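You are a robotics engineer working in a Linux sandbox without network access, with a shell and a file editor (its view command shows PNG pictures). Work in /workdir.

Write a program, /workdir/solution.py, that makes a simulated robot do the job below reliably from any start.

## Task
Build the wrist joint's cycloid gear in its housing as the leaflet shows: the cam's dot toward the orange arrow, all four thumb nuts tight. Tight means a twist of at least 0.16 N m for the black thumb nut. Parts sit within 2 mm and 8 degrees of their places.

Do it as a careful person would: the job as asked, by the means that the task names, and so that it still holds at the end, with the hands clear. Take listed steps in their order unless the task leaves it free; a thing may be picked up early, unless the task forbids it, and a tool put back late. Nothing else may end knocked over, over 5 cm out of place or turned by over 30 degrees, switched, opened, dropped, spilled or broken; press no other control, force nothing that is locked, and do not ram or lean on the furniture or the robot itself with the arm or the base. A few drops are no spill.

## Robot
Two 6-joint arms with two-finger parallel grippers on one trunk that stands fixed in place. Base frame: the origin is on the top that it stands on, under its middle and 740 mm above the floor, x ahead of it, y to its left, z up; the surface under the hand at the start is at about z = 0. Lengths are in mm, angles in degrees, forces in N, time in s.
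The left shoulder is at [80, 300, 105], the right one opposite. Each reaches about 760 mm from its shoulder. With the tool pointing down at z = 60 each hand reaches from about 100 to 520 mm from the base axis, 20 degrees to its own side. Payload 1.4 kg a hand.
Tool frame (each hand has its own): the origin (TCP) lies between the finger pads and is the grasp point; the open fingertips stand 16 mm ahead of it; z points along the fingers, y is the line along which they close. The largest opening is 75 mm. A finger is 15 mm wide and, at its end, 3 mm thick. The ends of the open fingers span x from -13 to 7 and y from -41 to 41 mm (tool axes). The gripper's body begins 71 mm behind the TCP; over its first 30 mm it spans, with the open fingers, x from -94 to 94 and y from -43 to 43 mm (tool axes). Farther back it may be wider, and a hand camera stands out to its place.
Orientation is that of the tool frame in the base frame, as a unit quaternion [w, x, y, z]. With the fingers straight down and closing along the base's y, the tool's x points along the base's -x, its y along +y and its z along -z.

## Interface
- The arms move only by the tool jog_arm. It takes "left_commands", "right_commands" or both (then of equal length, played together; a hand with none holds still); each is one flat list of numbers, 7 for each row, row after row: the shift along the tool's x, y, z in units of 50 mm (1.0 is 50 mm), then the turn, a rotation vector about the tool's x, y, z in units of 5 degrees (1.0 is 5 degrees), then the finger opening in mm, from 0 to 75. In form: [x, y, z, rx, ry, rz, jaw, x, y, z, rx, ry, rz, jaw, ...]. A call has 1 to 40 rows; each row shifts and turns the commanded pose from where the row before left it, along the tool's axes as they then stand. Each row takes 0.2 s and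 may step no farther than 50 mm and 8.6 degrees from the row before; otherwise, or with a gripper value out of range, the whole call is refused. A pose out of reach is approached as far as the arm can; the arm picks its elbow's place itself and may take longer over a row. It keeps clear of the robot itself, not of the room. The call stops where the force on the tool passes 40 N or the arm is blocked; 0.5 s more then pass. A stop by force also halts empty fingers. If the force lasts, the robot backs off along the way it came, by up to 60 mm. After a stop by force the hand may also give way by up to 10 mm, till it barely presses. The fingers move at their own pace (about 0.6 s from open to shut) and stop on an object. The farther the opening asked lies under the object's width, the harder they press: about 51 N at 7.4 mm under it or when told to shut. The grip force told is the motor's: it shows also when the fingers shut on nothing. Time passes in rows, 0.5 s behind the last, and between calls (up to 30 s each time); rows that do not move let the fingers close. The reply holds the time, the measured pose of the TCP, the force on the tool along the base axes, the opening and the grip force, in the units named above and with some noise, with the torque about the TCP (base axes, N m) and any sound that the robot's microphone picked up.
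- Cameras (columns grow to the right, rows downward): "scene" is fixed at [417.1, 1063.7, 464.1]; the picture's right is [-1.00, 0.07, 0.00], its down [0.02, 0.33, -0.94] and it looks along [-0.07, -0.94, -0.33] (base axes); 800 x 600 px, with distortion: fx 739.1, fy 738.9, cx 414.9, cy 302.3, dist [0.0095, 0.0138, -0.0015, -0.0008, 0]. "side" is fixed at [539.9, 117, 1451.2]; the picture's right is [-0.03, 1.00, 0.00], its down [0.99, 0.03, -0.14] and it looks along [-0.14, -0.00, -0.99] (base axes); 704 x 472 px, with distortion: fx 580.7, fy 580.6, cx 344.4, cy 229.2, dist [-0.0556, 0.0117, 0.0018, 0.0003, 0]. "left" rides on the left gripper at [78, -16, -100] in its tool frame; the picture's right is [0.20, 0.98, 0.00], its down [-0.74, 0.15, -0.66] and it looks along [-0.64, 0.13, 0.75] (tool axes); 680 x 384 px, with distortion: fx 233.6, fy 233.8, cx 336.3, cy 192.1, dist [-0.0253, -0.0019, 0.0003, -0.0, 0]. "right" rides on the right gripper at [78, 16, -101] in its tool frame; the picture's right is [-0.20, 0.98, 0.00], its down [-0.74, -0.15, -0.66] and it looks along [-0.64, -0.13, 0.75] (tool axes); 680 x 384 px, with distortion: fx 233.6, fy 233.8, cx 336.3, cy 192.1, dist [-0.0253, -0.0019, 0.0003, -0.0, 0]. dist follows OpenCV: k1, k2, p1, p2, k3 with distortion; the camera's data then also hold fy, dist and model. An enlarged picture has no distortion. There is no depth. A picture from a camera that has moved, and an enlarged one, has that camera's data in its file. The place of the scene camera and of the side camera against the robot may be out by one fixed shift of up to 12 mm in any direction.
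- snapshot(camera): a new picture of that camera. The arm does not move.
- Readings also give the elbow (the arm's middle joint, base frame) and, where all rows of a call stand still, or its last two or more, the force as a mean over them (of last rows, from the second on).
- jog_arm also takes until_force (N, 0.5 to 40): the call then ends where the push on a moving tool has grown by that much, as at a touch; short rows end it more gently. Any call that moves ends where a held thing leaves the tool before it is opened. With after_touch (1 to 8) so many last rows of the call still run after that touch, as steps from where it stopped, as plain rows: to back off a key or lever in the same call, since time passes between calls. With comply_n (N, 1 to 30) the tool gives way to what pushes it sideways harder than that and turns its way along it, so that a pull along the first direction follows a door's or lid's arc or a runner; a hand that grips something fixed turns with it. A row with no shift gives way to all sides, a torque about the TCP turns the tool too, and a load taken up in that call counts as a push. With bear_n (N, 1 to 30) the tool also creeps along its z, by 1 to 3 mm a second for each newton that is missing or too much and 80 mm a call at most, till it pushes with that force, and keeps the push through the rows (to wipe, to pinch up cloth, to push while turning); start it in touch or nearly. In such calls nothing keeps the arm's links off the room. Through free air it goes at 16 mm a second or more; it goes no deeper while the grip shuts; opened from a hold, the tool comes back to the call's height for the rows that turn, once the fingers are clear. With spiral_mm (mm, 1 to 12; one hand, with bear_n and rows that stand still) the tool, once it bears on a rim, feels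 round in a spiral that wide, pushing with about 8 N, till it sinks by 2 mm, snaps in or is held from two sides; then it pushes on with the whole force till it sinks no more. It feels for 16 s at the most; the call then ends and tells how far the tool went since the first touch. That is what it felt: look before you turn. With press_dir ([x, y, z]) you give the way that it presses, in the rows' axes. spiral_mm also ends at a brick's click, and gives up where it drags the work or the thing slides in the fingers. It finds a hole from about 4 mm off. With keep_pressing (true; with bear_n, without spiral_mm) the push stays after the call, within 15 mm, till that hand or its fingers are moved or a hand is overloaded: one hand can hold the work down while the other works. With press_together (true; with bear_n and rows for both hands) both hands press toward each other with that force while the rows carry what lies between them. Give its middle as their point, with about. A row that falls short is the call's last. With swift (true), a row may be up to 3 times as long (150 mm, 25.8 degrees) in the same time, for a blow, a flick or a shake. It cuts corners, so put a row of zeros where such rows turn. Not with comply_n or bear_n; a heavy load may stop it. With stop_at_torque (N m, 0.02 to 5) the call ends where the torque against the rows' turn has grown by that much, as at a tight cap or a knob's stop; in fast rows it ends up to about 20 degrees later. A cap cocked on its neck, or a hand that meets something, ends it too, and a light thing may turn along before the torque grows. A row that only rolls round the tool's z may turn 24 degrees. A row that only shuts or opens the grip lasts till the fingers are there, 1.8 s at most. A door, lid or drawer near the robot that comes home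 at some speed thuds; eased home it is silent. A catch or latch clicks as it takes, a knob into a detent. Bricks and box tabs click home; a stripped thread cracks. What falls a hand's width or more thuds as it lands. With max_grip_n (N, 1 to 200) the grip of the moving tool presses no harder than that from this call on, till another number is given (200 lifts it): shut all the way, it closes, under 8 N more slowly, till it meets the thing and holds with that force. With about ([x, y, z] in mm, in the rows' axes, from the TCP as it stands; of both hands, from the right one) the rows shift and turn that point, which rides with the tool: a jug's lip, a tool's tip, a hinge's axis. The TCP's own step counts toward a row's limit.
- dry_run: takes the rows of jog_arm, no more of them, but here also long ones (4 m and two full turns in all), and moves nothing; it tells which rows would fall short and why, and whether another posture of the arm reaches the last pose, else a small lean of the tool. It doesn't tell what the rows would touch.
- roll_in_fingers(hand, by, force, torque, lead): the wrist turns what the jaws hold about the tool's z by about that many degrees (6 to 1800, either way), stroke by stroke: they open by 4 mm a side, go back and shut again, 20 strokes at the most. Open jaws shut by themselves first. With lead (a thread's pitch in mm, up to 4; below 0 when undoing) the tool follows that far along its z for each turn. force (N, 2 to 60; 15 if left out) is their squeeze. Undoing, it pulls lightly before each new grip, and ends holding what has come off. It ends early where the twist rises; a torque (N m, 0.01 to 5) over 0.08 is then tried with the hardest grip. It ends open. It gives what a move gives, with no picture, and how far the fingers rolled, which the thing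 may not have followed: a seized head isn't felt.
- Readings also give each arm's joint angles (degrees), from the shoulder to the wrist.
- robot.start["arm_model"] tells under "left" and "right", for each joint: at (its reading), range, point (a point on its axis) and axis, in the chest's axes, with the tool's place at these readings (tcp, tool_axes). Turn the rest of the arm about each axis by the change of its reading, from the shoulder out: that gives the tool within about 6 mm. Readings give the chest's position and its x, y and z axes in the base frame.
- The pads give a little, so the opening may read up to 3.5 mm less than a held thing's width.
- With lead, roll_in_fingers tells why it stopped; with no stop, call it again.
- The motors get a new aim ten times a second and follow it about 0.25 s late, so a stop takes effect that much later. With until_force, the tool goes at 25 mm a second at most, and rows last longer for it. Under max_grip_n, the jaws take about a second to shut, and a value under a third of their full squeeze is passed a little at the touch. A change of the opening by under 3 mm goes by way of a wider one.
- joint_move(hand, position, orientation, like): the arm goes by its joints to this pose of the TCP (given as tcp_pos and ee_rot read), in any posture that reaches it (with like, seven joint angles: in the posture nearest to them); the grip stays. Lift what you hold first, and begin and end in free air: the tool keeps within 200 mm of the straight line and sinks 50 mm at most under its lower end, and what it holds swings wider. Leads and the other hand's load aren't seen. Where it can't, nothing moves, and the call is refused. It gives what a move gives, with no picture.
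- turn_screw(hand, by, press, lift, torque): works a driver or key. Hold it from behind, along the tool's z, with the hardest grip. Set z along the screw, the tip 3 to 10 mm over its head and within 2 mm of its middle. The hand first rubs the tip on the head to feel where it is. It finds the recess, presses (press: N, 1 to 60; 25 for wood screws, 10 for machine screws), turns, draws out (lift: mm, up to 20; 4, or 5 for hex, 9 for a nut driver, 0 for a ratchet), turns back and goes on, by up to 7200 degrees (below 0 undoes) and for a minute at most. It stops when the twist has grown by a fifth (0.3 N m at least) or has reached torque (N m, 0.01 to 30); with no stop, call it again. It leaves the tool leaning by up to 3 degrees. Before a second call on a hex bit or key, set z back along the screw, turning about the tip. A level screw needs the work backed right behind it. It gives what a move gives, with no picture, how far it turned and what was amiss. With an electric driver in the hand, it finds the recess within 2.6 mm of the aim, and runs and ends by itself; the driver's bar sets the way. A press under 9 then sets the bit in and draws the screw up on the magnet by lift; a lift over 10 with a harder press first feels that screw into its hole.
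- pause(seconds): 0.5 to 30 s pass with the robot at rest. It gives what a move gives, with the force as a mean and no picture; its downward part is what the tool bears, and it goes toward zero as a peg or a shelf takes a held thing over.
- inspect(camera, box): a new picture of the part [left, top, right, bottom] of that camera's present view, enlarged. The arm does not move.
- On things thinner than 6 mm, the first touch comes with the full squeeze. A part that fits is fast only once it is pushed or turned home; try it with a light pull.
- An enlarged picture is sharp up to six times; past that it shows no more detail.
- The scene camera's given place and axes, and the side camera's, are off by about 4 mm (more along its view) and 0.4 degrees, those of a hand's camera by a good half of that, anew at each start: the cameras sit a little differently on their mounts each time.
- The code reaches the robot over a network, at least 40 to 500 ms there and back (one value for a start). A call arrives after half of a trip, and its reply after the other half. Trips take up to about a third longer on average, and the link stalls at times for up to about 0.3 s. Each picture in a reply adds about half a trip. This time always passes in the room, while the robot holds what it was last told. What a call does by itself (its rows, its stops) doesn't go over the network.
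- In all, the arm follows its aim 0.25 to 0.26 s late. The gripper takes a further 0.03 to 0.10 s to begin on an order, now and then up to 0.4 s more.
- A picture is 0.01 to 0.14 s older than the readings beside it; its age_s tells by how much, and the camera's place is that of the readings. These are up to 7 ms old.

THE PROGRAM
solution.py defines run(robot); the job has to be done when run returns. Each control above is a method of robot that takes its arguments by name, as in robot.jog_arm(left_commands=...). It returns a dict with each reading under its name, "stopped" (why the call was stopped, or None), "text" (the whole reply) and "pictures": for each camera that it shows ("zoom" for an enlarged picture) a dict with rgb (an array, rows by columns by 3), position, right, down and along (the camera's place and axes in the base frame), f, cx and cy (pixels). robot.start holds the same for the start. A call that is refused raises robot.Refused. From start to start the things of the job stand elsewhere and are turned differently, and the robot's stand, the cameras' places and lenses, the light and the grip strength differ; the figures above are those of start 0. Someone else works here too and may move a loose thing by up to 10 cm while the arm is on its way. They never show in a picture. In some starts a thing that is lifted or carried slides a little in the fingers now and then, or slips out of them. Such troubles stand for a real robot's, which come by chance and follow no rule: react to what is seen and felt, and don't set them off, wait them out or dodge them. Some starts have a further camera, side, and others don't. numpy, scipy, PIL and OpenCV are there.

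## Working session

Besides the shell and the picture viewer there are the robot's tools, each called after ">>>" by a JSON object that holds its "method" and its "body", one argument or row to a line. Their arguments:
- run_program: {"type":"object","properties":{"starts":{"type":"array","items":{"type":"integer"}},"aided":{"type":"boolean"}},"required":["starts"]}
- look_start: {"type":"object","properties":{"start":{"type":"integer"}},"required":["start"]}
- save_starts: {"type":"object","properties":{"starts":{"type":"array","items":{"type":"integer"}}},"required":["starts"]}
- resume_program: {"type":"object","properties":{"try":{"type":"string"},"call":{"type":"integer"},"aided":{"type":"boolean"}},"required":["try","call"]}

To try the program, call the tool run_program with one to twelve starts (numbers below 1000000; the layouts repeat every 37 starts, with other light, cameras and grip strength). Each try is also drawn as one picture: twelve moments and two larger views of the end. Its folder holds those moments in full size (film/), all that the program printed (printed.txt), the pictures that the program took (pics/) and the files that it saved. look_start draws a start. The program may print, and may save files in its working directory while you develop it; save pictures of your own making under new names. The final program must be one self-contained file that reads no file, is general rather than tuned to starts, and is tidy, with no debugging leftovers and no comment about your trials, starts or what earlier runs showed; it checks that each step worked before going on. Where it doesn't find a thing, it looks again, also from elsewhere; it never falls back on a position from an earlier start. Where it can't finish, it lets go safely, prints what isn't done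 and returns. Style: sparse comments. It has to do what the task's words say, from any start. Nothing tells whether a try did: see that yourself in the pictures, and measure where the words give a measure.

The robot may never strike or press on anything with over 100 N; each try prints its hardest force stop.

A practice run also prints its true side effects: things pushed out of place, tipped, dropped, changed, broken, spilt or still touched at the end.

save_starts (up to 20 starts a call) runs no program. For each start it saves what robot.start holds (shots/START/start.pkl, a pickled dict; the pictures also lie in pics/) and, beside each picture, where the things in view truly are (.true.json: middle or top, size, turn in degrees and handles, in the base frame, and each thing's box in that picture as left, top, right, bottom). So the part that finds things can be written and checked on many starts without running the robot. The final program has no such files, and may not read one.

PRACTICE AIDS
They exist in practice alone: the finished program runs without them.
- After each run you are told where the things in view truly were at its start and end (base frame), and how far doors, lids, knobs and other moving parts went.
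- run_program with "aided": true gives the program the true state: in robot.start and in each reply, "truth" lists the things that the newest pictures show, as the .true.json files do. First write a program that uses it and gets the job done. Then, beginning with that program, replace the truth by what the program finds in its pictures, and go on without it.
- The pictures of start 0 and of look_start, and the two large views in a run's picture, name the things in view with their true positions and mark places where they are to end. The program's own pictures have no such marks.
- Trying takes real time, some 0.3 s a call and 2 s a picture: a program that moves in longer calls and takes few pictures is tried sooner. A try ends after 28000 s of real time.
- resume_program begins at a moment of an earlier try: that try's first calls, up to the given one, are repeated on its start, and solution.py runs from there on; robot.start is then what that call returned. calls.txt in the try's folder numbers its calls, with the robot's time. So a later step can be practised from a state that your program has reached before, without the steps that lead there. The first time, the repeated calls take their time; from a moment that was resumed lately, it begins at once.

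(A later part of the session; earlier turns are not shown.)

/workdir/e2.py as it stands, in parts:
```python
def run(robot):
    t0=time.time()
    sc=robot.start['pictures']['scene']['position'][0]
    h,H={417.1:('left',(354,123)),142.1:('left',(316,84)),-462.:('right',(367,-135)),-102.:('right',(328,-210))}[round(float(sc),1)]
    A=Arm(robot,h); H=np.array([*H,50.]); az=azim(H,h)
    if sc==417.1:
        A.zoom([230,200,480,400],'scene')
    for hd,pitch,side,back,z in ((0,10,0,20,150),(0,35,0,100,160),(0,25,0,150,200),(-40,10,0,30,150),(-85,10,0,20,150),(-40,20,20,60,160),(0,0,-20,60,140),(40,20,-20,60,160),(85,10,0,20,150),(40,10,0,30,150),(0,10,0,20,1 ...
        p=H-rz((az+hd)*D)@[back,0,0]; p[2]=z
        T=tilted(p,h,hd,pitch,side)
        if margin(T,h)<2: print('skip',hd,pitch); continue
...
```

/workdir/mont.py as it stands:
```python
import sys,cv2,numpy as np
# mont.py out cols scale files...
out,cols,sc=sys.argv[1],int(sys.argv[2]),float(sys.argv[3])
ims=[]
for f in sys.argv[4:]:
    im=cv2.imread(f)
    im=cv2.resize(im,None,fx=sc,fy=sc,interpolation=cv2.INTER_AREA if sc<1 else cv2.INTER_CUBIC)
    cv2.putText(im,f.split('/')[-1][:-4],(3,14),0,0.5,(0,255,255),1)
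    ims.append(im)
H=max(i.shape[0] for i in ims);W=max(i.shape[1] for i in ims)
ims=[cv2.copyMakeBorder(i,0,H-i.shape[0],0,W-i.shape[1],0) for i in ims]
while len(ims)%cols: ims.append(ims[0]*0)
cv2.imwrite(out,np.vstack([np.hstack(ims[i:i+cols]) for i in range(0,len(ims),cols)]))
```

View /workdir/v/a.png

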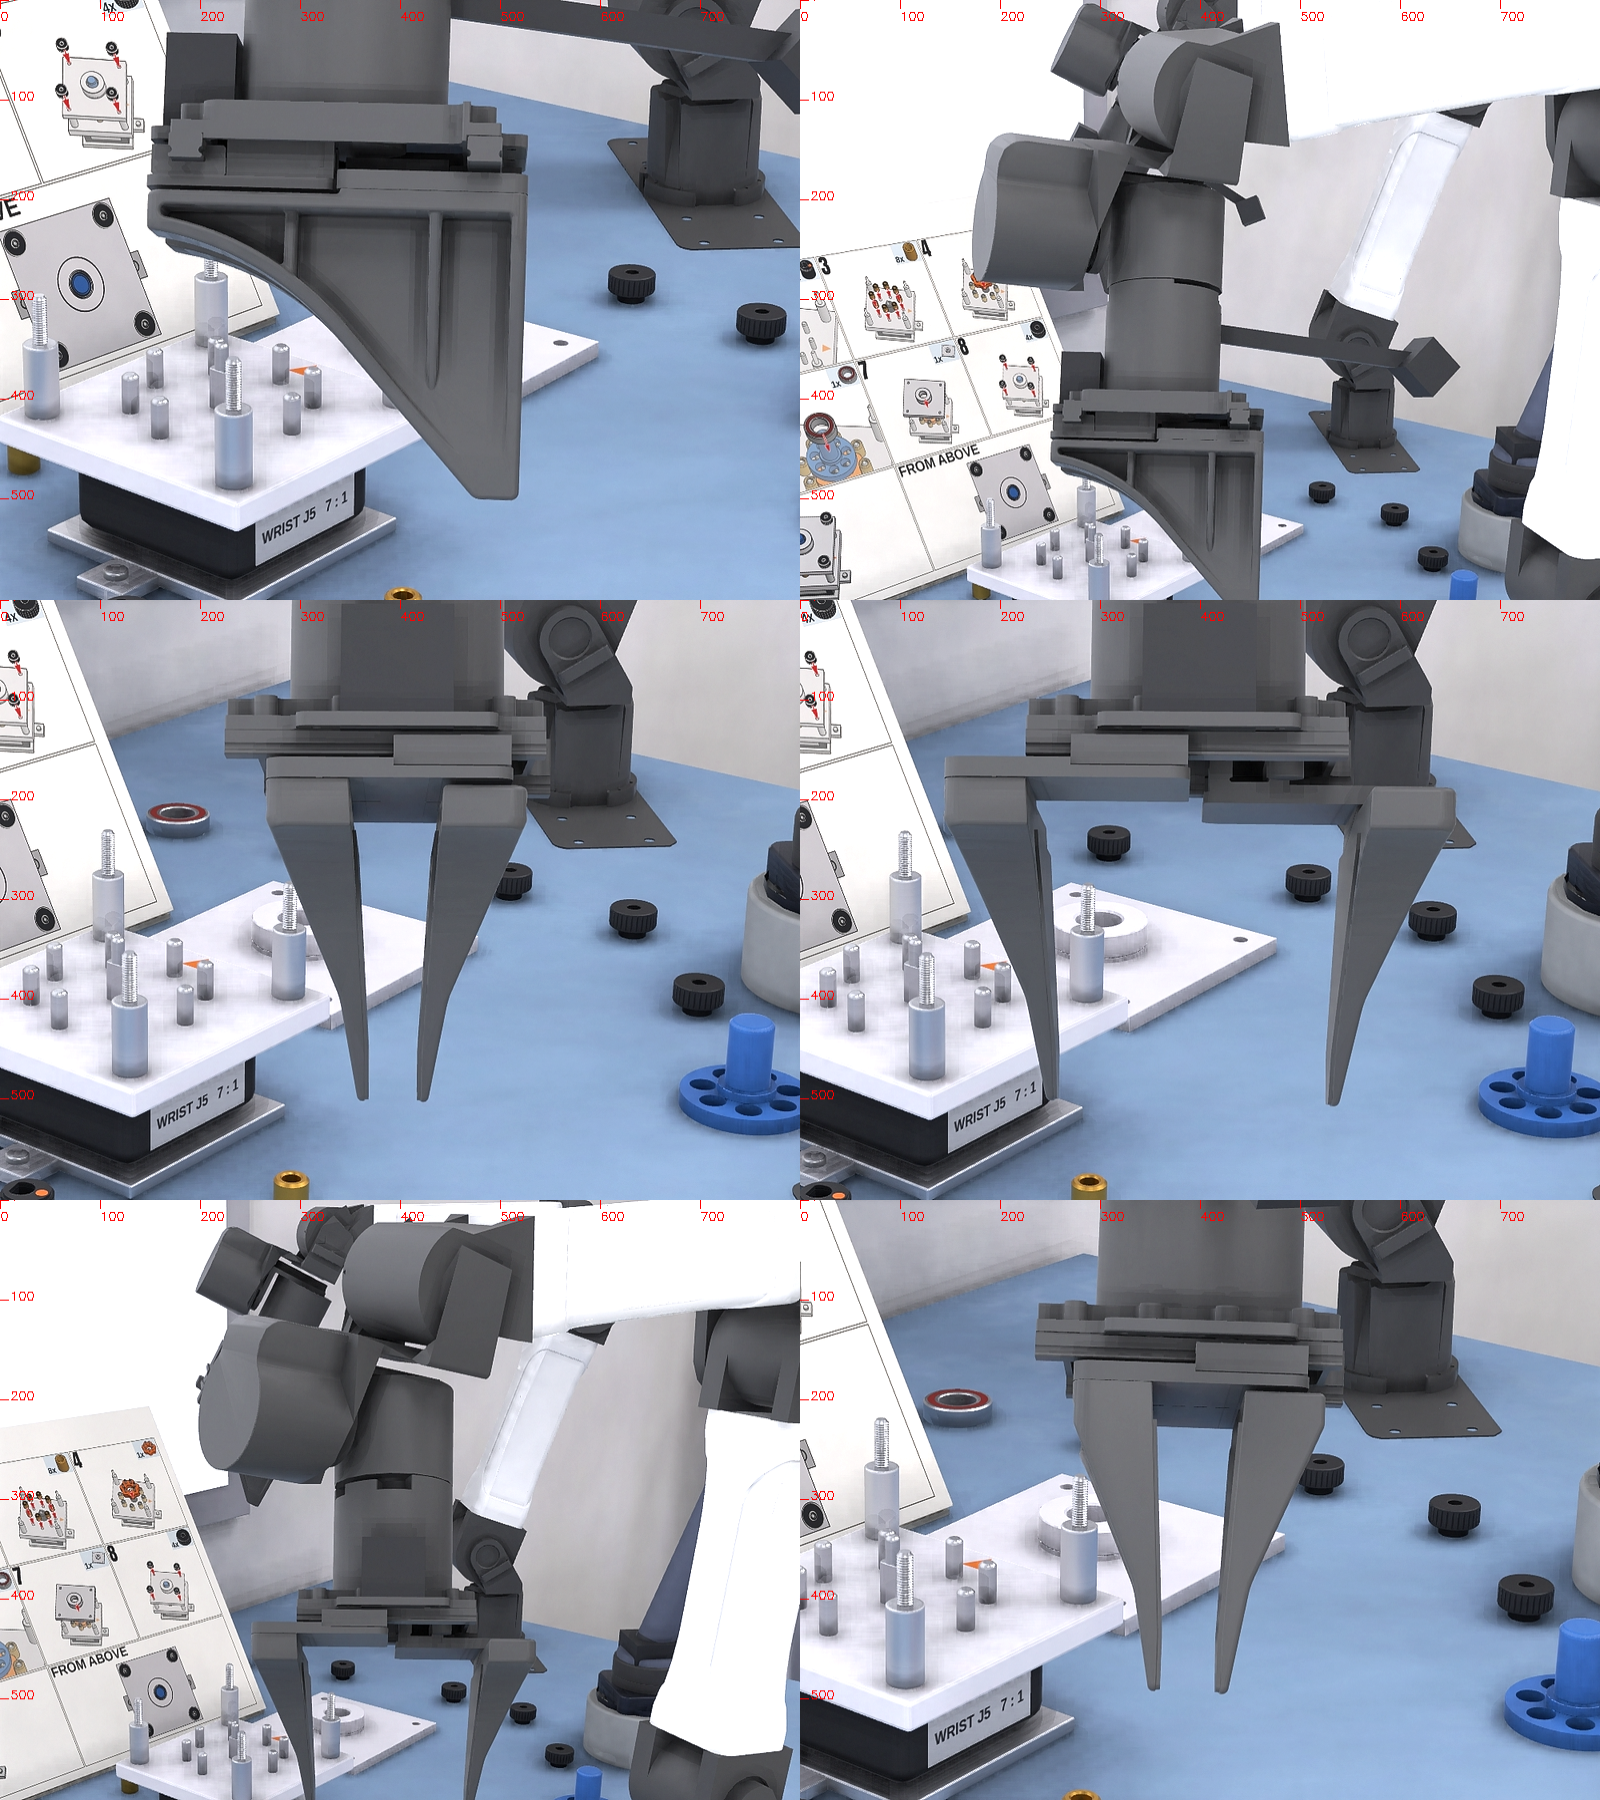

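```bash
cd /workdir
mkdir -p mod dev; cat > mod/10_geometry.py <<'EOF'
"""Builds the cycloid gear: cam, rollers, disc, flange, bearing, cover and four thumb nuts.

The arms are calibrated on the housing with their own cameras. Every part is found by colour, measured
by fitting its edges, checked in the fingers, set in with a light push and looked at again afterwards.
Lengths are in mm and angles in radians; poses are 4 x 4 matrices.
"""
from dataclasses import dataclass, field

import cv2
import numpy as np
from scipy.spatial.transform import Rotation

DEG = np.pi / 180
UP = np.array([0.0, 0.0, 1.0])
norm = np.linalg.norm


class Trouble(Exception):
    """A step did not work out."""


# ---------------------------------------------------------------- geometry

def spin(axis, angle):
    angle = np.asarray(angle, float)
    i, j = (axis + 1) % 3, (axis + 2) % 3
    T = np.zeros(angle.shape + (4, 4))
    T[..., axis, axis] = T[..., 3, 3] = 1
    T[..., i, i] = T[..., j, j] = np.cos(angle)
    T[..., j, i] = np.sin(angle)
    T[..., i, j] = -np.sin(angle)
    return T


def shift(x=0.0, y=0.0, z=0.0):
    x, y, z = np.broadcast_arrays(x, y, z)
    T = np.zeros(x.shape + (4, 4)) + np.eye(4)
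    T[..., 0, 3], T[..., 1, 3], T[..., 2, 3] = x, y, z
    return T


def upright(x, y, z, yaw=0.0):
    return shift(x, y, z) @ spin(2, yaw)


def inv(T):
    out = np.zeros_like(T)
    out[..., :3, :3] = np.swapaxes(T[..., :3, :3], -1, -2)
    out[..., :3, 3] = -np.einsum("...ij,...j->...i", out[..., :3, :3], T[..., :3, 3])
    out[..., 3, 3] = 1
    return out


def apply(T, points):
    return np.asarray(points, float) @ T[:3, :3].T + T[:3, 3]


def motion(step):
    """The pose for a rotation vector and a shift."""
    T = shift(*step[3:6])
    T[:3, :3] = cv2.Rodrigues(np.array(step[:3], float))[0]
    return T


def step_of(T):
    return np.r_[Rotation.from_matrix(T[:3, :3]).as_rotvec(), T[:3, 3]]


def unit(v):
    return v / (norm(v, axis=-1, keepdims=True) + 1e-12)


def wrap(angle, period=2 * np.pi):
    return (angle + period / 2) % period - period / 2


def yaw_of(T):
    return np.arctan2(T[..., 1, 0] - T[..., 0, 1], T[..., 0, 0] + T[..., 1, 1])


def tilt_of(T):
    return np.arccos(np.clip(T[..., 2, 2], -1, 1))


def polar(radius, angle):
    return np.stack([radius * np.cos(angle), radius * np.sin(angle)], -1)


def ring_of(count, radius, first=0.0):
    return polar(radius, first + np.arange(count) * 2 * np.pi / count)


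EOF
cat > mod/20_vision.py <<'EOF'
# ---------------------------------------------------------------- pictures and edge fitting

class Picture:
    def __init__(self, data):
        self.rgb = np.ascontiguousarray(data["rgb"])
        self.height, self.width = self.rgb.shape[:2]
        u, _, v = np.linalg.svd(np.array([data["right"], data["down"], data["along"]], float).T)
        self.told = shift(*data["position"])
        self.told[:3, :3] = u @ v
        self.place = self.told
        self.f = float(data["f"])
        self.K = np.array([[self.f, 0, data["cx"]], [0, data.get("fy") or self.f, data["cy"]], [0, 0, 1.0]])
        self.dist = np.zeros(5) if data.get("dist") is None else np.array(data["dist"], float)
        self.hand = None
        self.cache = {}

    def pixels(self, points):
        """Where points given in the camera's frame show."""
        points = np.asarray(points, float)
        depth = np.maximum(points[..., 2], 1e-3)
        x, y = points[..., 0] / depth, points[..., 1] / depth
        k1, k2, p1, p2 = self.dist[:4]
        r = np.minimum(x * x + y * y, 4.0)
        gain = 1 + k1 * r + k2 * r * r
        x, y = x * gain + 2 * p1 * x * y + p2 * (r + 2 * x * x), y * gain + p1 * (r + 2 * y * y) + 2 * p2 * x * y
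        return np.stack([x, y], -1) * self.K.diagonal()[:2] + self.K[:2, 2]

    def project(self, points):
        return self.pixels(apply(inv(self.place), points))

    def rays(self, uv):
        flat = cv2.undistortPoints(np.asarray(uv, float).reshape(-1, 1, 2), self.K, self.dist).reshape(-1, 2)
        return unit(np.c_[flat, np.ones(len(flat))]) @ self.place[:3, :3].T

    def on_level(self, uv, z):
        rays = self.rays(uv)
        return self.place[:3, 3] + rays * ((z - self.place[2, 3]) / np.minimum(rays[:, 2], -1e-3))[:, None]

    def inside(self, uv, border=3):
        return ((uv >= border) & (uv <= np.array([self.width, self.height]) - 1 - border)).all(-1)

    def tones(self):
        """The picture with its dark tones lifted, so that black parts show their edges."""
        if "tones" not in self.cache:
            self.cache["tones"] = 90 * np.log(cv2.GaussianBlur(self.rgb.astype("f"), (0, 0), 0.8) + 20)
        return self.cache["tones"]

    def edge_maps(self, scale):
        """How clearly an edge of each of twelve directions passes each pixel of the shrunk picture."""
        if scale not in self.cache:
            small = cv2.resize(self.tones(), None, fx=scale, fy=scale, interpolation=cv2.INTER_AREA)
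            gx, gy = cv2.Sobel(small, -1, 1, 0) / 8, cv2.Sobel(small, -1, 0, 1) / 8
            across = [norm(gx * np.cos(a) + gy * np.sin(a), axis=2) for a in np.arange(12) * np.pi / 12]
            clear = [np.maximum(across[k] - 1.5 * across[k - 6], 0) for k in range(12)]
            self.cache[scale] = [cv2.GaussianBlur((c / (c + 4)).astype("f"), (0, 0), 0.7) for c in clear]
        return self.cache[scale]


def behind_posts(points, eye, posts):
    """Which points upright cylinders (x, y, radius, bottom, top) hide from the eye."""
    posts = np.asarray(posts, float).reshape(-1, 1, 5)
    ray = eye - points
    rise = np.where(abs(ray[:, 2]) < 1e-6, 1e-6, ray[:, 2])
    ends = np.clip([(posts[..., 3] + 0.1 - points[:, 2]) / rise, (posts[..., 4] - 0.1 - points[:, 2]) / rise], 0, 1)
    first, last = ends.min(0), ends.max(0)
    offset = points[:, :2] - posts[..., :2]
    t = np.clip(-(offset * ray[:, :2]).sum(-1) / ((ray[:, :2] ** 2).sum(-1) + 1e-9), first, last)
    return ((last > first) & (norm(offset + t[..., None] * ray[:, :2], axis=-1) < posts[..., 2] - 0.25)).any(0)


def behind_block(points, eye, planes):
    """Which points a convex block (rows of outward normal and offset) hides from the eye."""
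    height = points @ planes[:, :3].T + planes[:, 3]
    rate = (eye - points) @ planes[:, :3].T
    t = -height / np.where(abs(rate) < 1e-9, 1e-9, rate)
    enter = np.where(rate < 0, t, 0).max(1).clip(0)
    leave = np.where(rate >= 0, t, 1).min(1).clip(None, 1)
    return enter < leave


def box_planes(low, high):
    return np.r_[np.c_[np.eye(3), -np.array(high)], np.c_[-np.eye(3), np.array(low)]]


class Shape:
    """The edges that a thing shows, and the solids with which it hides what lies behind."""

    def __init__(self):
        self.samples = np.zeros((0, 9))
        self.walls, self.posts, self.blocks = [], [], []

    def curve(self, points, tangents, facing=0.0):
        """Edge samples; with facing they count only where the eye lies to that side of them."""
        rows = np.c_[points, unit(tangents), np.broadcast_to(facing, points.shape)]
        self.samples = np.r_[self.samples, rows]

    def line(self, a, b, spacing=3.0, facing=0.0):
        a, b = np.array(a, float), np.array(b, float)
        count = max(3, int(norm(b - a) / spacing))
        self.curve(a + (b - a) * (np.arange(count)[:, None] + 0.5) / count, np.tile(b - a, (count, 1)), facing)

    def circle(self, radius, z, centre=(0, 0), side=0, span=np.pi):
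        """A level circle: all of it, the half near the eye (side 1) or the far half (side -1)."""
        count = int(np.clip(radius * span * 1.2, 10, 48))
        angle = ((np.arange(count) + 0.5) / count * 2 - 1) * span
        out = np.c_[polar(1.0, angle), np.zeros(count)]
        self.curve(out * radius + [*centre, z], np.cross(UP, out), out * side)

    def post(self, radius, bottom, top, centre=(0, 0), outline=True):
        self.posts.append((*centre, radius, bottom, top))
        if outline:
            self.walls.append(self.posts[-1])

    def plate(self, half, bottom, top):
        self.blocks.append(box_planes([0.3 - half, 0.3 - half, bottom + 0.1], [half - 0.3, half - 0.3, top - 0.1]))
        for k in range(4):
            turn = spin(2, k * np.pi / 2)
            for z, side in ((top, -1), (bottom, 1)):
                self.line(*apply(turn, [[half, 4 - half, z], [half, half - 4, z]]), 4.0, side * turn[:3, 0])

    def hides(self, points, eye):
        hidden = behind_posts(points, eye, self.posts) if self.posts else np.zeros(len(points), bool)
        for planes in self.blocks:
            hidden |= behind_block(points, eye, planes)
        return hidden

    def edges(self, eye):
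        rows = self.samples[((eye - self.samples[:, :3]) * self.samples[:, 6:]).sum(1) >= 0]
        points, tangents = [rows[:, :3]], [rows[:, 3:6]]
        for x, y, radius, bottom, top in self.walls:
            toward = eye[:2] - (x, y)
            half = np.arccos(min(1.0, radius / (norm(toward) + 1e-9)))
            z = np.linspace(bottom, top, int(np.clip((top - bottom) / 1.8, 3, 8)) + 2)[1:-1]
            for spot in polar(radius, np.arctan2(toward[1], toward[0]) + np.array([half, -half])) + (x, y):
                points.append(np.c_[np.tile(spot, (len(z), 1)), z])
                tangents.append(np.tile(UP, (len(z), 1)))
        points, tangents = np.vstack(points), np.vstack(tangents)
        shown = ~self.hides(points, eye)
        return points[shown], tangents[shown]


@dataclass
class Fit:
    pose: np.ndarray
    quality: float = 0.0
    count: int = 0
    information: np.ndarray = None


def unhidden(picture, points, others):
    """Which points (room frame) show in the picture, given the hand and other (shape, pose) pairs."""
    shown = picture.inside(picture.project(points)) & (apply(inv(picture.place), points)[:, 2] > 20)
    if picture.hand:
        others = [*others, (picture.hand[0], picture.place @ picture.hand[1])]
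    for shape, pose in others:
        if shown.any():
            back = inv(pose)
            shown[shown] = ~shape.hides(apply(back, points[shown]), apply(back, picture.place[:3, 3]))
    return shown


def outline(picture, shape, pose, others=()):
    """The visible edge samples of a shape: its points, their pixels and the edges' normals there."""
    seen = inv(picture.place) @ pose
    points, tangents = shape.edges(inv(seen)[:3, 3])
    shown = unhidden(picture, apply(pose, points), others)
    points, tangents = points[shown], tangents[shown]
    uv = picture.pixels(apply(seen, points))
    along = unit(picture.pixels(apply(seen, points + 0.1 * tangents)) - uv)
    return points, uv, np.c_[-along[:, 1], along[:, 0]]


def nearest_edges(picture, uv, normals, reach):
    """How far along each normal the likeliest edge lies, and how strong it is."""
    pitch = max(0.5, reach / 16)
    steps = np.arange(-np.ceil(reach / pitch) - 2, np.ceil(reach / pitch) + 3) * pitch
    strips = []
    for aside in (-1.5, 0, 1.5):
        spots = (uv + aside * normals[:, ::-1] * (1, -1))[:, None] + steps[:, None] * normals[:, None]
        strips.append(cv2.remap(picture.tones(), spots.astype("f"), None, cv2.INTER_CUBIC,
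                                borderMode=cv2.BORDER_REPLICATE))
    profile = sum(strips) / 3
    slope = norm(profile[:, 2:] - profile[:, :-2], axis=2) / (2 * pitch)
    crosswise = norm(strips[2] - strips[0], axis=2)[:, 2:-2] / 3
    before, middle, after, steps = slope[:, :-2], slope[:, 1:-1], slope[:, 2:], steps[2:-2]
    peaks = np.where((middle >= before) & (middle > after) & (middle > 1.6 * crosswise), middle, 0)
    best = (np.sqrt(peaks) * np.exp(-(steps / reach) ** 2)).argmax(1)
    a, b, c, strength = (v[np.arange(len(uv)), best] for v in (before, middle, after, peaks))
    return steps[best] + pitch * np.clip(0.5 * (a - c) / np.minimum(a - 2 * b + c, -1e-6), -1, 1), strength


def refine(pictures, shape, pose, spread, reach, others=(), expected=None):
    """Fits a shape's pose to the edges within reach; spread is the doubt about the expected pose."""
    expected = pose if expected is None else expected
    prior = np.diag(1 / np.square(spread)) if np.ndim(spread) == 1 else np.linalg.inv(spread)
    fit = Fit(pose, information=np.zeros((6, 6)))
    for width in np.r_[np.geomspace(max(reach, 0.7), 0.5, 5), 0.5]:
        rows, total = [], 0
        for picture in pictures:
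            points, uv, normals = outline(picture, shape, fit.pose, others)
            if len(points) == 0:
                continue
            seen = inv(picture.place) @ fit.pose
            C = apply(seen, points)
            pixel = np.median(C[:, 2]) / picture.f
            gap, strength = nearest_edges(picture, uv, normals, max(2.0, width / pixel))
            pull = np.c_[normals, -(normals * C[:, :2]).sum(1) / C[:, 2]] @ seen[:3, :3]
            pull *= (pixel * picture.f / C[:, 2])[:, None]
            rows.append(np.c_[np.cross(points, pull), pull, gap * pixel, np.clip(strength / 3, 0, 1) ** 2,
                              np.full(len(gap), np.hypot(0.5 * pixel, 0.1))][strength > 0.7])
            total += len(points)
        if sum(map(len, rows)) < 8:
            return Fit(fit.pose, count=total, information=np.zeros((6, 6)))
        rows = np.vstack(rows)
        J, gap, trust, noise = rows[:, :6], rows[:, 6], rows[:, 7], rows[:, 8]
        drift, step = step_of(inv(expected) @ fit.pose), np.zeros(6)
        for _ in range(4):
            weight = trust / (2 * noise) ** 2 / (1 + ((gap - J @ step) / np.maximum(noise, width / 4)) ** 2)
            information = J.T @ (J * weight[:, None])
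            step = np.linalg.solve(information + prior, J.T @ (weight * gap) - prior @ drift)
        fit = Fit(fit.pose @ motion(step), (abs(gap - J @ step) < 2 * noise).sum() / total, total, information)
    return fit


def scan(picture, shape, poses, span, others=(), size=90.0, keep=1):
    """Slides each guess up to span across the view; gives the poses whose edges match best."""
    found = []
    scale = None
    for pose in poses:
        _, uv, normals = outline(picture, shape, pose, others)
        if len(uv) < 12:
            continue
        centre = apply(inv(picture.place), pose[:3, 3])
        if scale is None:
            scale = min(1.0, round(size / max(np.ptp(uv, axis=0).max(), 1.0), 1) + 0.05)
            pad = int(np.clip(span * picture.f / centre[2] * scale, 2, 120))
            maps = [np.pad(m, pad + 2, constant_values=0.1) for m in picture.edge_maps(scale)]
        cells = np.rint((uv + 0.5) * scale - 0.5).astype(int) + 2
        bins = np.rint(np.arctan2(normals[:, 1], normals[:, 0]) / np.pi * 12).astype(int) % 12
        score = sum(maps[b][v:v + 2 * pad + 1, u:u + 2 * pad + 1] for b, (u, v) in zip(bins, cells)) / (len(uv) + 10)
        for _ in range(keep):
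            v, u = np.unravel_index(score.argmax(), score.shape)
            middle = uv.mean(0)
            a, b = picture.rays([middle, middle + (np.array([u, v]) - pad) / scale])
            found.append((float(score[v, u]), shift(*(b - a) * norm(centre)) @ pose))
            score[max(v - 3, 0):v + 4, max(u - 3, 0):u + 4] = 0
    return sorted(found, key=lambda item: -item[0])


EOF
cat > dev/dv.py <<'EOF'
import glob,json,pickle,sys,os,time
import numpy as np, cv2
def load(upto=99):
    src=''.join(open(f).read() for f in sorted(glob.glob('/workdir/mod/*.py')) if int(os.path.basename(f)[:2])<=upto)
    open('/tmp/sol_%d.py'%upto,'w').write(src); sys.path.insert(0,'/tmp')
    return __import__('sol_%d'%upto)
np.set_printoptions(precision=2,suppress=True,linewidth=200)
def pdata(base):
    p=json.load(open(base+'.json')); p['rgb']=cv2.imread(base+'.png')[:,:,::-1].copy(); return p
def draw(S,pic,items,sc=1,gain=1.0,crop=None):
    im=cv2.resize(pic.rgb[:,:,::-1],None,fx=sc,fy=sc,interpolation=cv2.INTER_CUBIC)
    if gain!=1: im=(255*(im/255.)**(1/gain)).astype('u1')
    allu=[]
    for it,col in zip(items,[(0,0,255),(0,255,0),(255,0,255),(0,255,255)]*20):
        _,uv,_=S.outline(pic,*it); allu.append(uv)
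        for u in uv: cv2.circle(im,tuple(int(x) for x in ((u+.5)*sc-.5)*16),16,col,-1,cv2.LINE_AA,4)
    if crop and len(allu[0]):
        u=allu[0]*sc; c=(u.min(0)+u.max(0))/2; w=np.ptp(u,axis=0).max()*.62
        M=np.array([[crop/2/w,0,crop/2-c[0]*crop/2/w],[0,crop/2/w,crop/2-c[1]*crop/2/w]]); im=cv2.warpAffine(im,M,(crop,crop),flags=cv2.INTER_CUBIC)
    return im
def sheet(ims,cols,out='/workdir/v/a.png'):
    H=max(i.shape[0] for i in ims);W=max(i.shape[1] for i in ims)
    ims=[cv2.copyMakeBorder(i,0,H-i.shape[0],0,W-i.shape[1],0) for i in ims]
    while len(ims)%cols: ims.append(ims[0]*0)
    cv2.imwrite(out,np.vstack([np.hstack(ims[i:i+cols]) for i in range(0,len(ims),cols)]))
def label(im,s): cv2.putText(im,s,(3,14),0,.5,(0,255,255),1); return im
def truth(i):
    T=[]
    for f in sorted(glob.glob(f'/workdir/shots/{i%37}/pics/*.true.json')):
        for t in json.load(open(f))['things']:
            if not any(u['name']==t['name'] and u['centre']==t['centre'] for u in T): T.append(t)
    return T
EOF
ls runs/005_start0/pics/*zoom.png runs/005_start1/pics/*zoom.png runs/005_start7/pics/*zoom.png runs/005_start2/pics/*zoom.png runs/003_start6/pics/*zoom.png | wc -l; cat e2.py
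```

```text
54
def run(robot):
    t0=time.time()
    sc=robot.start['pictures']['scene']['position'][0]
    h,H={417.1:('left',(354,123)),142.1:('left',(316,84)),-462.:('right',(367,-135)),-102.:('right',(328,-210))}[round(float(sc),1)]
    A=Arm(robot,h); H=np.array([*H,50.]); az=azim(H,h)
    if sc==417.1:
        A.zoom([230,200,480,400],'scene')
    for hd,pitch,side,back,z in ((0,10,0,20,150),(0,35,0,100,160),(0,25,0,150,200),(-40,10,0,30,150),(-85,10,0,20,150),(-40,20,20,60,160),(0,0,-20,60,140),(40,20,-20,60,160),(85,10,0,20,150),(40,10,0,30,150),(0,10,0,20,150),(0,10,0,20,130),(0,10,0,20,150),(0,20,0,190,120)):
        p=H-rz((az+hd)*D)@[back,0,0]; p[2]=z
        T=tilted(p,h,hd,pitch,side)
        if margin(T,h)<2: print('skip',hd,pitch); continue
        jgo(A,T,still=1); A.report('view'); A.snap()
    print('real',time.time()-t0)
    seen=set()
    for t in robot.start['truth']:
        P=np.array(t['centre']); d=np.hypot(P[0]-60,P[1]-300*SIDE[h])
        if t['name'] in seen or not 190<d<440: continue
        seen.add(t['name'])
        z=125 if np.linalg.norm((P-H)[:2])<170 else 70
        for hd,pitch,back in ((0,0,-20),(0,20,90)):
            p=P-rz(azim(P,h)*D)@[back,0,0]; p[2]=z
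            T=tilted(p,h,hd,pitch)
            if margin(T,h)<2: T=tilted(p,h,hd,pitch+15)
            if margin(T,h)<2: print('skip',t['name']); continue
            jgo(A,T,still=1); c=A.snap(); zoomat(A,c,P,t['size'][0]*.75+8); print(t['name'],len(A.log))
        if z<100: jgo(A,tilted([p[0],p[1],130],h,0,20))
    if sc==417.1:
        for hd in (0,90):
            jgo(A,tool([370,300,120],hd))
            for jaw in (75,0):
                A.jaw=jaw; A.go(A.cmd,still=2); A.snap(); A.zoom([260,200,520,395],'scene')
    print('real',time.time()-t0)
    pickle.dump(A.log,open('log.pkl','wb'))
```

```bash
cd /workdir; python3 mont.py v/a.png 6 0.47 runs/005_start{0,1,7,2}/pics/*zoom.png; ls runs/005_start{0,1,7,2}/pics/*zoom.png | sed 's/runs.005_//;s/pics.//;s/_zoom.png//' | tr '\n' ' '
```

```text
start0/001 start0/038 start0/042 start0/045 start0/049 start0/052 start0/056 start0/060 start0/064 start0/068 start0/072 start0/078 start0/081 start0/086 start0/089 start1/036 start1/039 start1/042 start1/046 start1/050 start1/053 start1/057 start1/060 start1/063 start1/067 start2/037 start2/040 start2/044 start2/047 start2/052 start2/055 start2/060 start2/063 start7/036 start7/039 start7/042 start7/046 start7/050 start7/054 start7/057 start7/061 
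```

View /workdir/v/a.png

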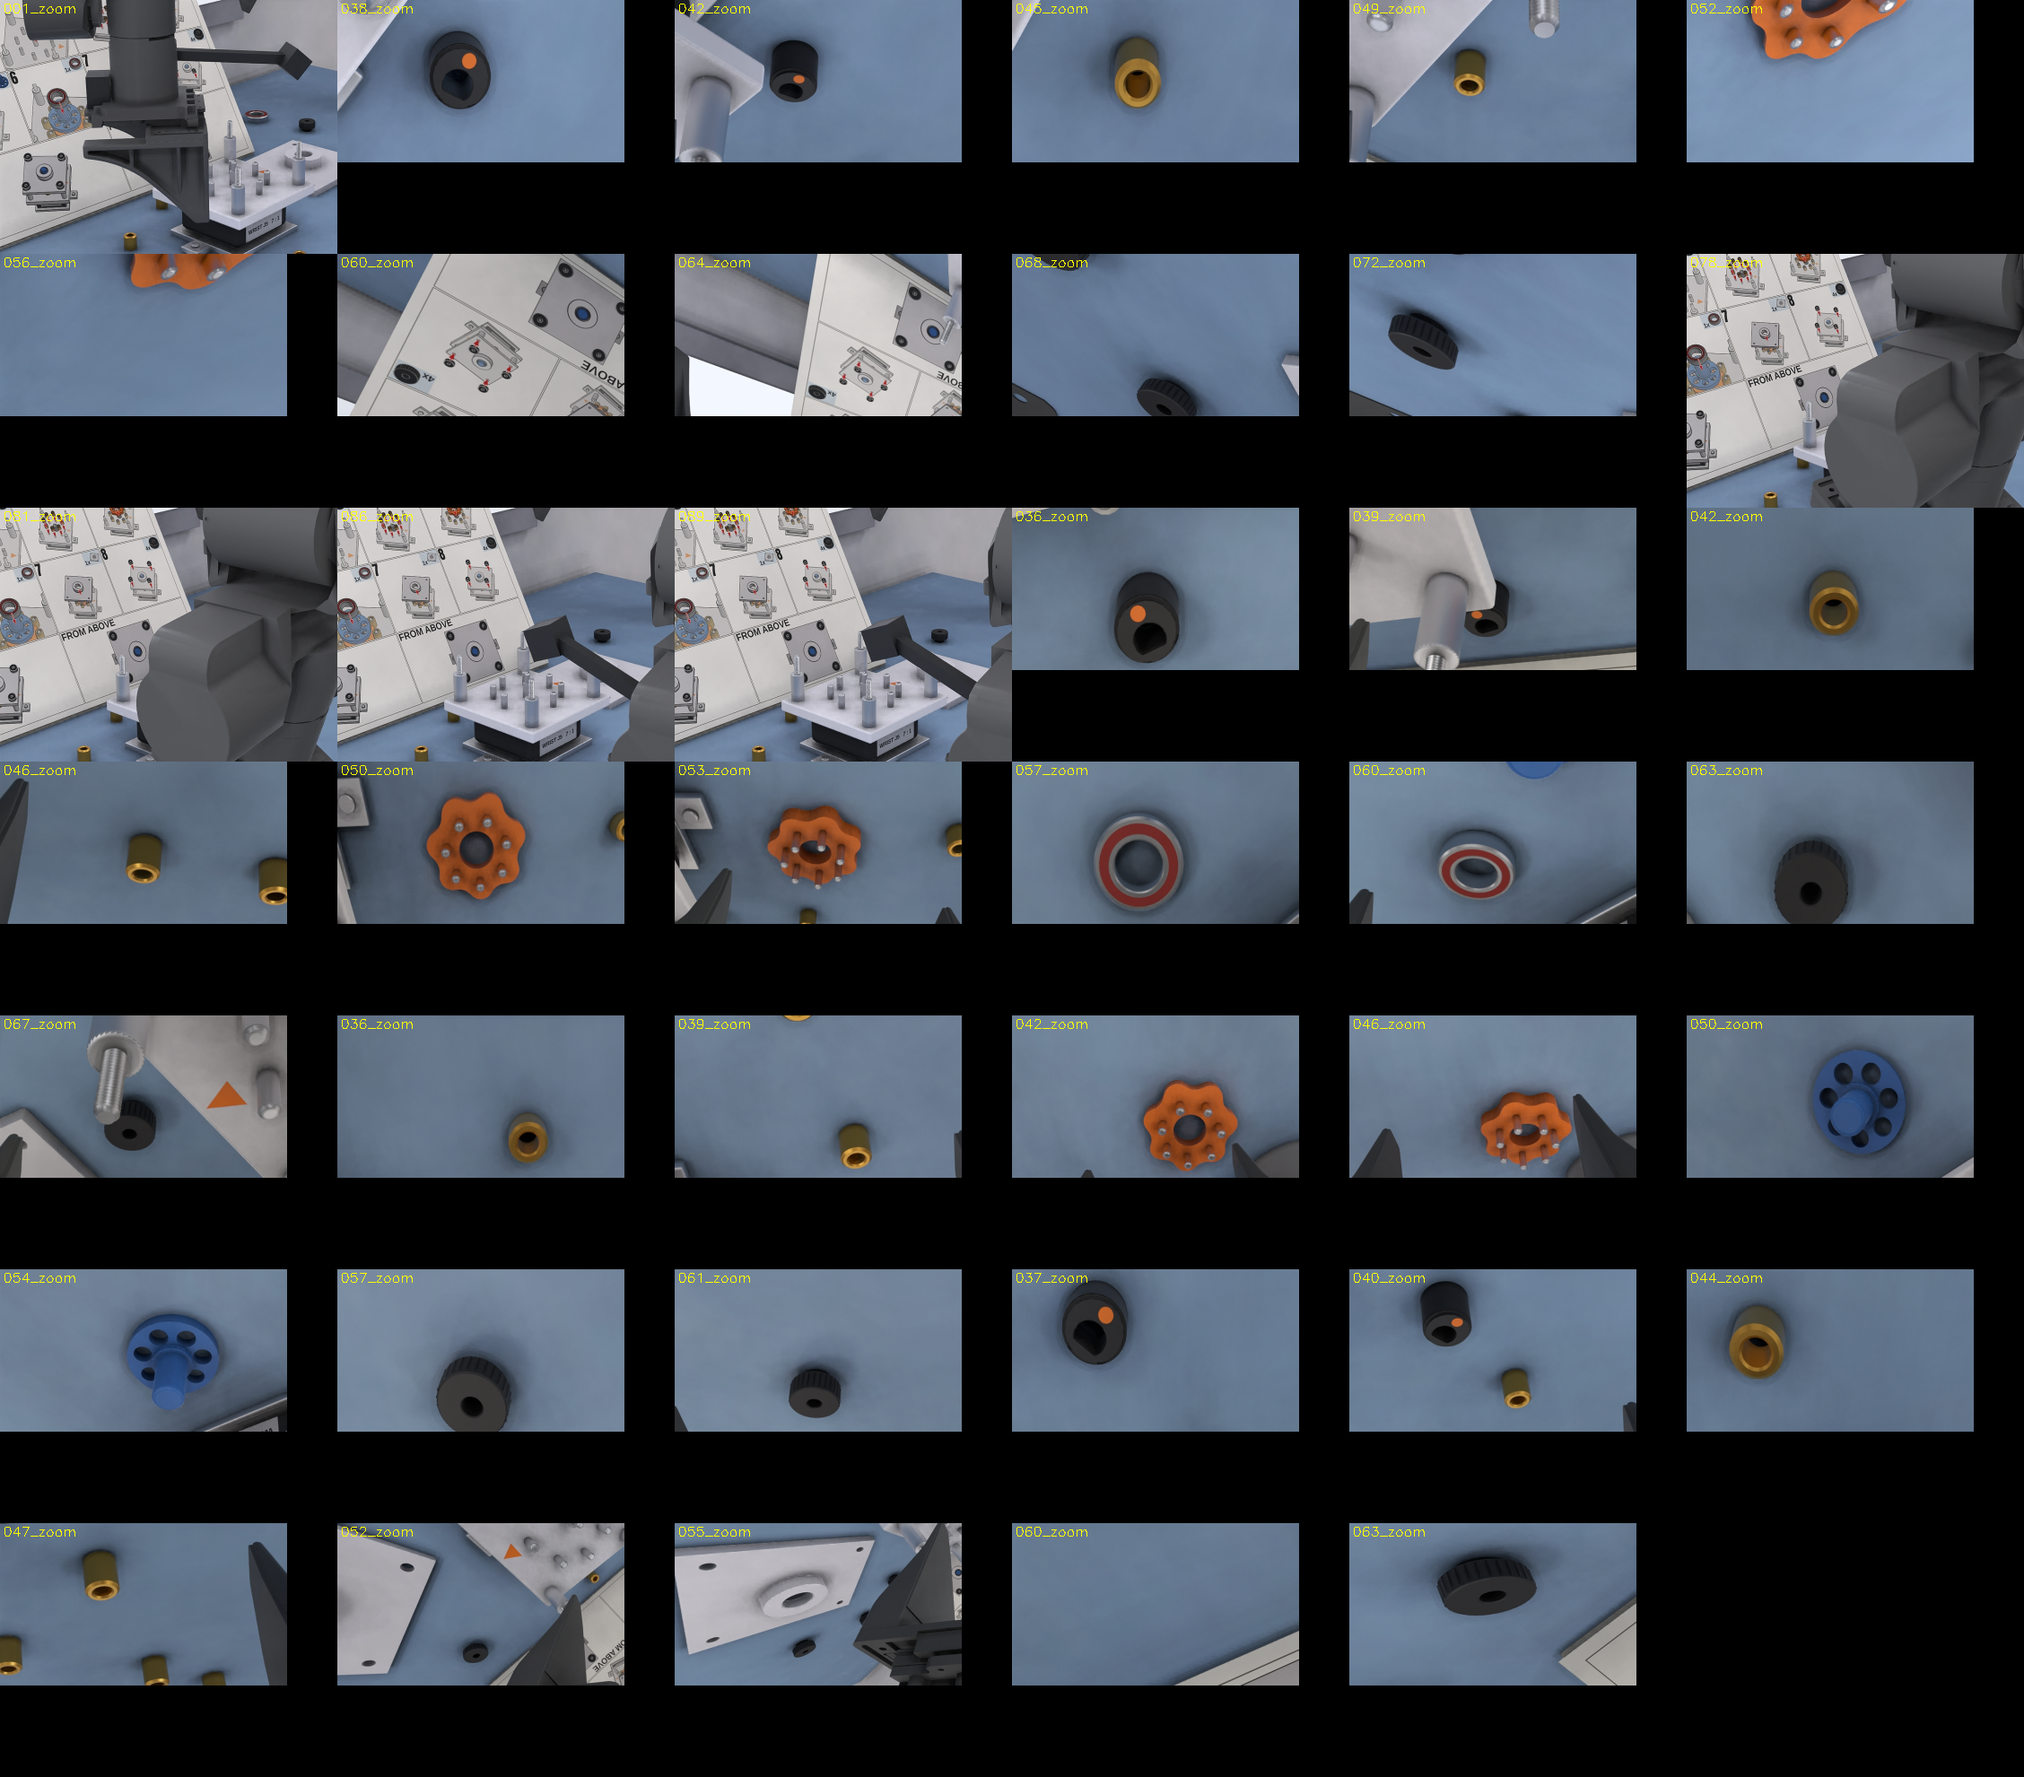

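```bash
cd /workdir; cat > dev/dims.py <<'EOF'
from dv import *
S=load(20); from sol_20 import *
from scipy.spatial import cKDTree
from scipy.optimize import least_squares
def roller(r=7,h=16,c=1,rb=3.8,cb=1.1,rt=6):
    s=Shape(); s.post(r,0,h-c); s.circle(r,0); s.circle(r,h-c); s.circle(rt,h); s.circle(rb+cb,h); s.circle(rb,h-cb,side=-1); return s
def cam(r=10.5,h=18,hs=15.5,rt=9.6,e=2.2,rh=5.2,fl=3.6,xd=6.2,rd=2.3):
    s=Shape(); s.post(r,0,hs); s.post(rt,hs,h,outline=False); s.circle(r,0); s.circle(rt,h); s.circle(r,hs,side=1); s.circle(rd,h,(xd,0))
    a=np.arccos(-fl/rh); s.circle(rh,h,(-e,0),span=a); y=rh*np.sin(a); s.line((-e-fl,-y,h),(-e-fl,y,h),1.5); return s
def cyc(R,rr,e,n=112):
    t=(np.arange(n)+.5)*2*np.pi/n; P=polar(R,t)-polar(e,8*t); T=unit(polar(R,t+np.pi/2)-polar(8*e,8*t+np.pi/2)); return P-rr*np.c_[T[:,1],-T[:,0]],T
def disc(R=36.3,rr=7.3,e=2,t=10,rh=10.8,Rp=18.5,rp=2.5,h=24,cp=.9,ph=0):
    s=Shape(); P,T=cyc(R,rr,e); z=0*P[:,0]; s.curve(np.c_[P,z+t],np.c_[T,z]); s.curve(np.c_[P,z],np.c_[T,z],np.c_[T[:,1],-T[:,0],z])
    s.post(R-rr-e,0,t,outline=False); s.circle(rh,t)
    for c in ring_of(7,R-rr+e-8,np.pi/7): s.post(8,0,t,c,outline=False)
    for c in ring_of(7,Rp,PH+ph*DEG): s.post(rp,t,h-cp,c); s.circle(rp,t,c); s.circle(rp-cp,h,c)
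    return s
def flange(r=28,t=7,Rh=18.5,rh=5,rc=11,hc=10,rs=8.75,h=40,c=1.2):
    s=Shape(); s.post(r,0,t); s.circle(r,0); s.circle(r,t); s.post(rc,t,hc,outline=False); s.circle(rc,hc); s.circle(rc,t); s.post(rs,hc,h-c); s.circle(rs,hc); s.circle(rs-c,h)
    for p in ring_of(7,Rh): s.circle(rh,t,p)
    return s
def bearing(r=18,h=10,r1=15.3,r2=11.3,rb=9,c=.5):
    s=Shape(); s.post(r,0,h-c); s.circle(r,0); s.circle(r,h-c,side=-1); s.circle(r1,h); s.circle(r2,h); s.circle(rb,h-c,side=1); return s
def cover(W=63,t=6,rb=22,h=22,rh=10.5,Wp=50.5,rs=3.6,hb=6.01):
    s=Shape(); s.plate(W,0,t); s.post(rb,t,h); s.circle(rb,hb); s.circle(rb,h); s.circle(rh,h)
    for p in ring_of(4,Wp*2**.5,np.pi/4): s.circle(rs,t,p)
    return s
def nut(r=11.3,h=15,hc=5.5,rc=6.5,rh=3,c=.3):
    s=Shape(); s.post(r,hc,h); s.post(rc,0,hc); s.circle(rc,0); s.circle(r,hc,side=1); s.circle(r-c,h); s.circle(rh,h); return s
PH=0
K={'roller':(roller,0,['0/045','0/049','1/042','1/046','7/036','7/039','2/044'],[(2,1),(3,0)]),'cam':(cam,1,['0/038','0/042','1/036','2/037','2/040'],[(1,0)]),'disc':(disc,7,['1/050','1/053','7/042','7/046'],[(3,0)]),'flange':(flange,7,['7/050','7/054'],[(4,0),(7,0)]),
'bearing':(bearing,0,['1/057','1/060'],[(5,0),(6,0)]),'cover':(cover,4,['2/055'],[(6,0)]),'nut':(nut,0,['7/057','7/061','1/063','2/063'],[(4,0),(5,0),(7,0)])}
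ims=[]
for name in sys.argv[1:] or K:
    fn,sym,hands,scenes=K[name]; keys=fn.__code__.co_varnames[:fn.__code__.co_argcount]; g=np.array(fn.__defaults__,float); V=[]
    for st,f in [(0,'runs/006_start0/pics/%03d_zoom'%k) for k,_ in scenes]+[(int(h[0]),f'runs/005_start{h[0]}/pics/{h[2:]}_zoom') for h in hands]:
        pic=Picture(pdata('/workdir/'+f)); sc='006' in f
        c=[np.array(t['centre']) for t in truth(st) if name in t['name']]; P=min(c,key=lambda p:norm(pic.project(p)-[pic.width/2,pic.height/2]))
        yaws=np.arange(0,360/sym,6) if sym else [0]
        # pull the guess into the picture
        a,b=pic.rays([pic.project(P),[pic.width/2,pic.height/2]]); d=norm(P-pic.place[:3,3]); P0=P+(0 if sc else (b-a)*d); ax=unit(P0-pic.place[:3,3])
        C=scan(pic,fn(*g),[upright(*(P0+ax*k-[0,0,P[2]]),y*DEG) for y in yaws for k in ([0] if sc else (-20,-10,0,10,20))],30,size=140 if name in('cover','disc','flange') else 50)
        sp=[.007,.007,1,4,4,4] if sc else [.06,.06,1,15,15,15]
        F=max((refine([pic],fn(*g),T,sp,2) for _,T in C[:4]),key=lambda f:f.quality)
        V.append([pic,F.pose,sc,C[0][1]])
    g0=g.copy()
    for reach in (1.6,1.2,.9,.7,.5,.4):
        M=[]
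        for pic,T,sc,_ in V:
            p,uv,n=outline(pic,fn(*g),T); px=norm(T[:3,3]-pic.place[:3,3])/pic.f; gap,s=nearest_edges(pic,uv,n,max(2,reach/px)); k=s>1
            M.append((uv[k],(uv+gap[:,None]*n)[k],n[k],px,np.clip(s[k]/4,0,1)))
        def f(x):
            sh=fn(*(g+x[:len(g)])); r=[(g+x[:len(g)]-g0)*.03]
            for i,((pic,T,sc,T0),(u0,u,n,px,w)) in enumerate(zip(V,M)):
                d=x[len(g)+6*i:][:6]*[.03,.03,.03,1,1,1]; Tn=T@motion(d); _,uv,nn=outline(pic,sh,Tn); j=cKDTree(np.c_[uv,abs(nn)*5]).query(np.c_[u0,abs(n)*5])[1]
                r.append(((u-uv[j])*nn[j]).sum(1)*px*w); e=step_of(inv(T0)@Tn); r.append(e*([30,30,0,.1,.1,.1] if sc else [2,2,0,.005,.005,.005]))
            return np.concatenate(r)
        x=np.zeros(len(g)+6*len(V))
        for it in range(2):
            e=f(x); J=np.array([(f(x+d*1e-4)-e)/1e-4 for d in np.eye(len(x))]).T; J[abs(J)>50]=0; w=1/(1+(e/(reach/3))**2); x-=np.linalg.solve(J.T@(J*w[:,None])+.01*np.eye(len(x)),J.T@(w*e))
        g=g+x[:len(g)]
        for i,v in enumerate(V): v[1]=v[1]@motion(x[len(g)+6*i:][:6]*[.03,.03,.03,1,1,1])
    print(name,dict(zip(keys,np.round(g,2).tolist())),[round(refine([v[0]],fn(*g),v[1],[.05]*3+[5]*3,.7).quality,2) for v in V])
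    ims+=[draw(S,v[0],[(fn(*g),v[1])],2,1.6 if name in('cam','nut','flange') else 1,300) for v in V[:1]+V[-2:]]
sheet(ims,6)
EOF
cd dev; time python3 dims.py
```

```text
roller {'r': 6.94, 'h': 16.05, 'c': 1.24, 'rb': 3.7, 'cb': 0.74, 'rt': 5.86} [np.float64(0.29), np.float64(0.85), np.float64(0.94), np.float64(0.98), np.float64(0.96), np.float64(0.94), np.float64(0.99), np.float64(0.97), np.float64(0.96)]
cam {'r': 10.45, 'h': 18.05, 'hs': 16.43, 'rt': 9.36, 'e': 2.49, 'rh': 5.29, 'fl': 3.29, 'xd': 6.33, 'rd': 2.44} [np.float64(0.97), np.float64(0.94), np.float64(0.97), np.float64(0.94), np.float64(0.95), np.float64(0.97)]
disc {'R': 35.56, 'rr': 6.31, 'e': 2.05, 't': 9.35, 'rh': 10.85, 'Rp': 18.66, 'rp': 2.52, 'h': 23.81, 'cp': 0.91, 'ph': -0.37} [np.float64(0.64), np.float64(0.56), np.float64(0.69), np.float64(0.35), np.float64(0.48)]
flange {'r': 28.09, 't': 7.0, 'Rh': 18.57, 'rh': 5.56, 'rc': 11.86, 'hc': 10.05, 'rs': 9.44, 'h': 40.32, 'c': 1.49} [np.float64(0.88), np.float64(0.87), np.float64(0.89), np.float64(0.86)]
bearing {'r': 18.0, 'h': 9.48, 'r1': 15.66, 'r2': 11.76, 'rb': 9.13, 'c': 0.95} [np.float64(0.87), np.float64(0.84), np.float64(0.58), np.float64(0.72)]
cover {'W': 63.21, 't': 7.6, 'rb': 22.47, 'h': 22.77, 'rh': 10.41, 'Wp': 50.18, 'rs': 3.46, 'hb': 6.12} [np.float64(0.62), np.float64(0.66)]
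nut {'r': 11.67, 'h': 14.44, 'hc': 5.47, 'rc': 6.82, 'rh': 3.26, 'c': 0.27} [np.float64(0.94), np.float64(0.93), np.float64(0.91), np.float64(0.86), np.float64(1.0), np.float64(0.96), np.float64(0.96)]
real	0m46.496s
user	0m50.782s
sys	0m2.003s
```

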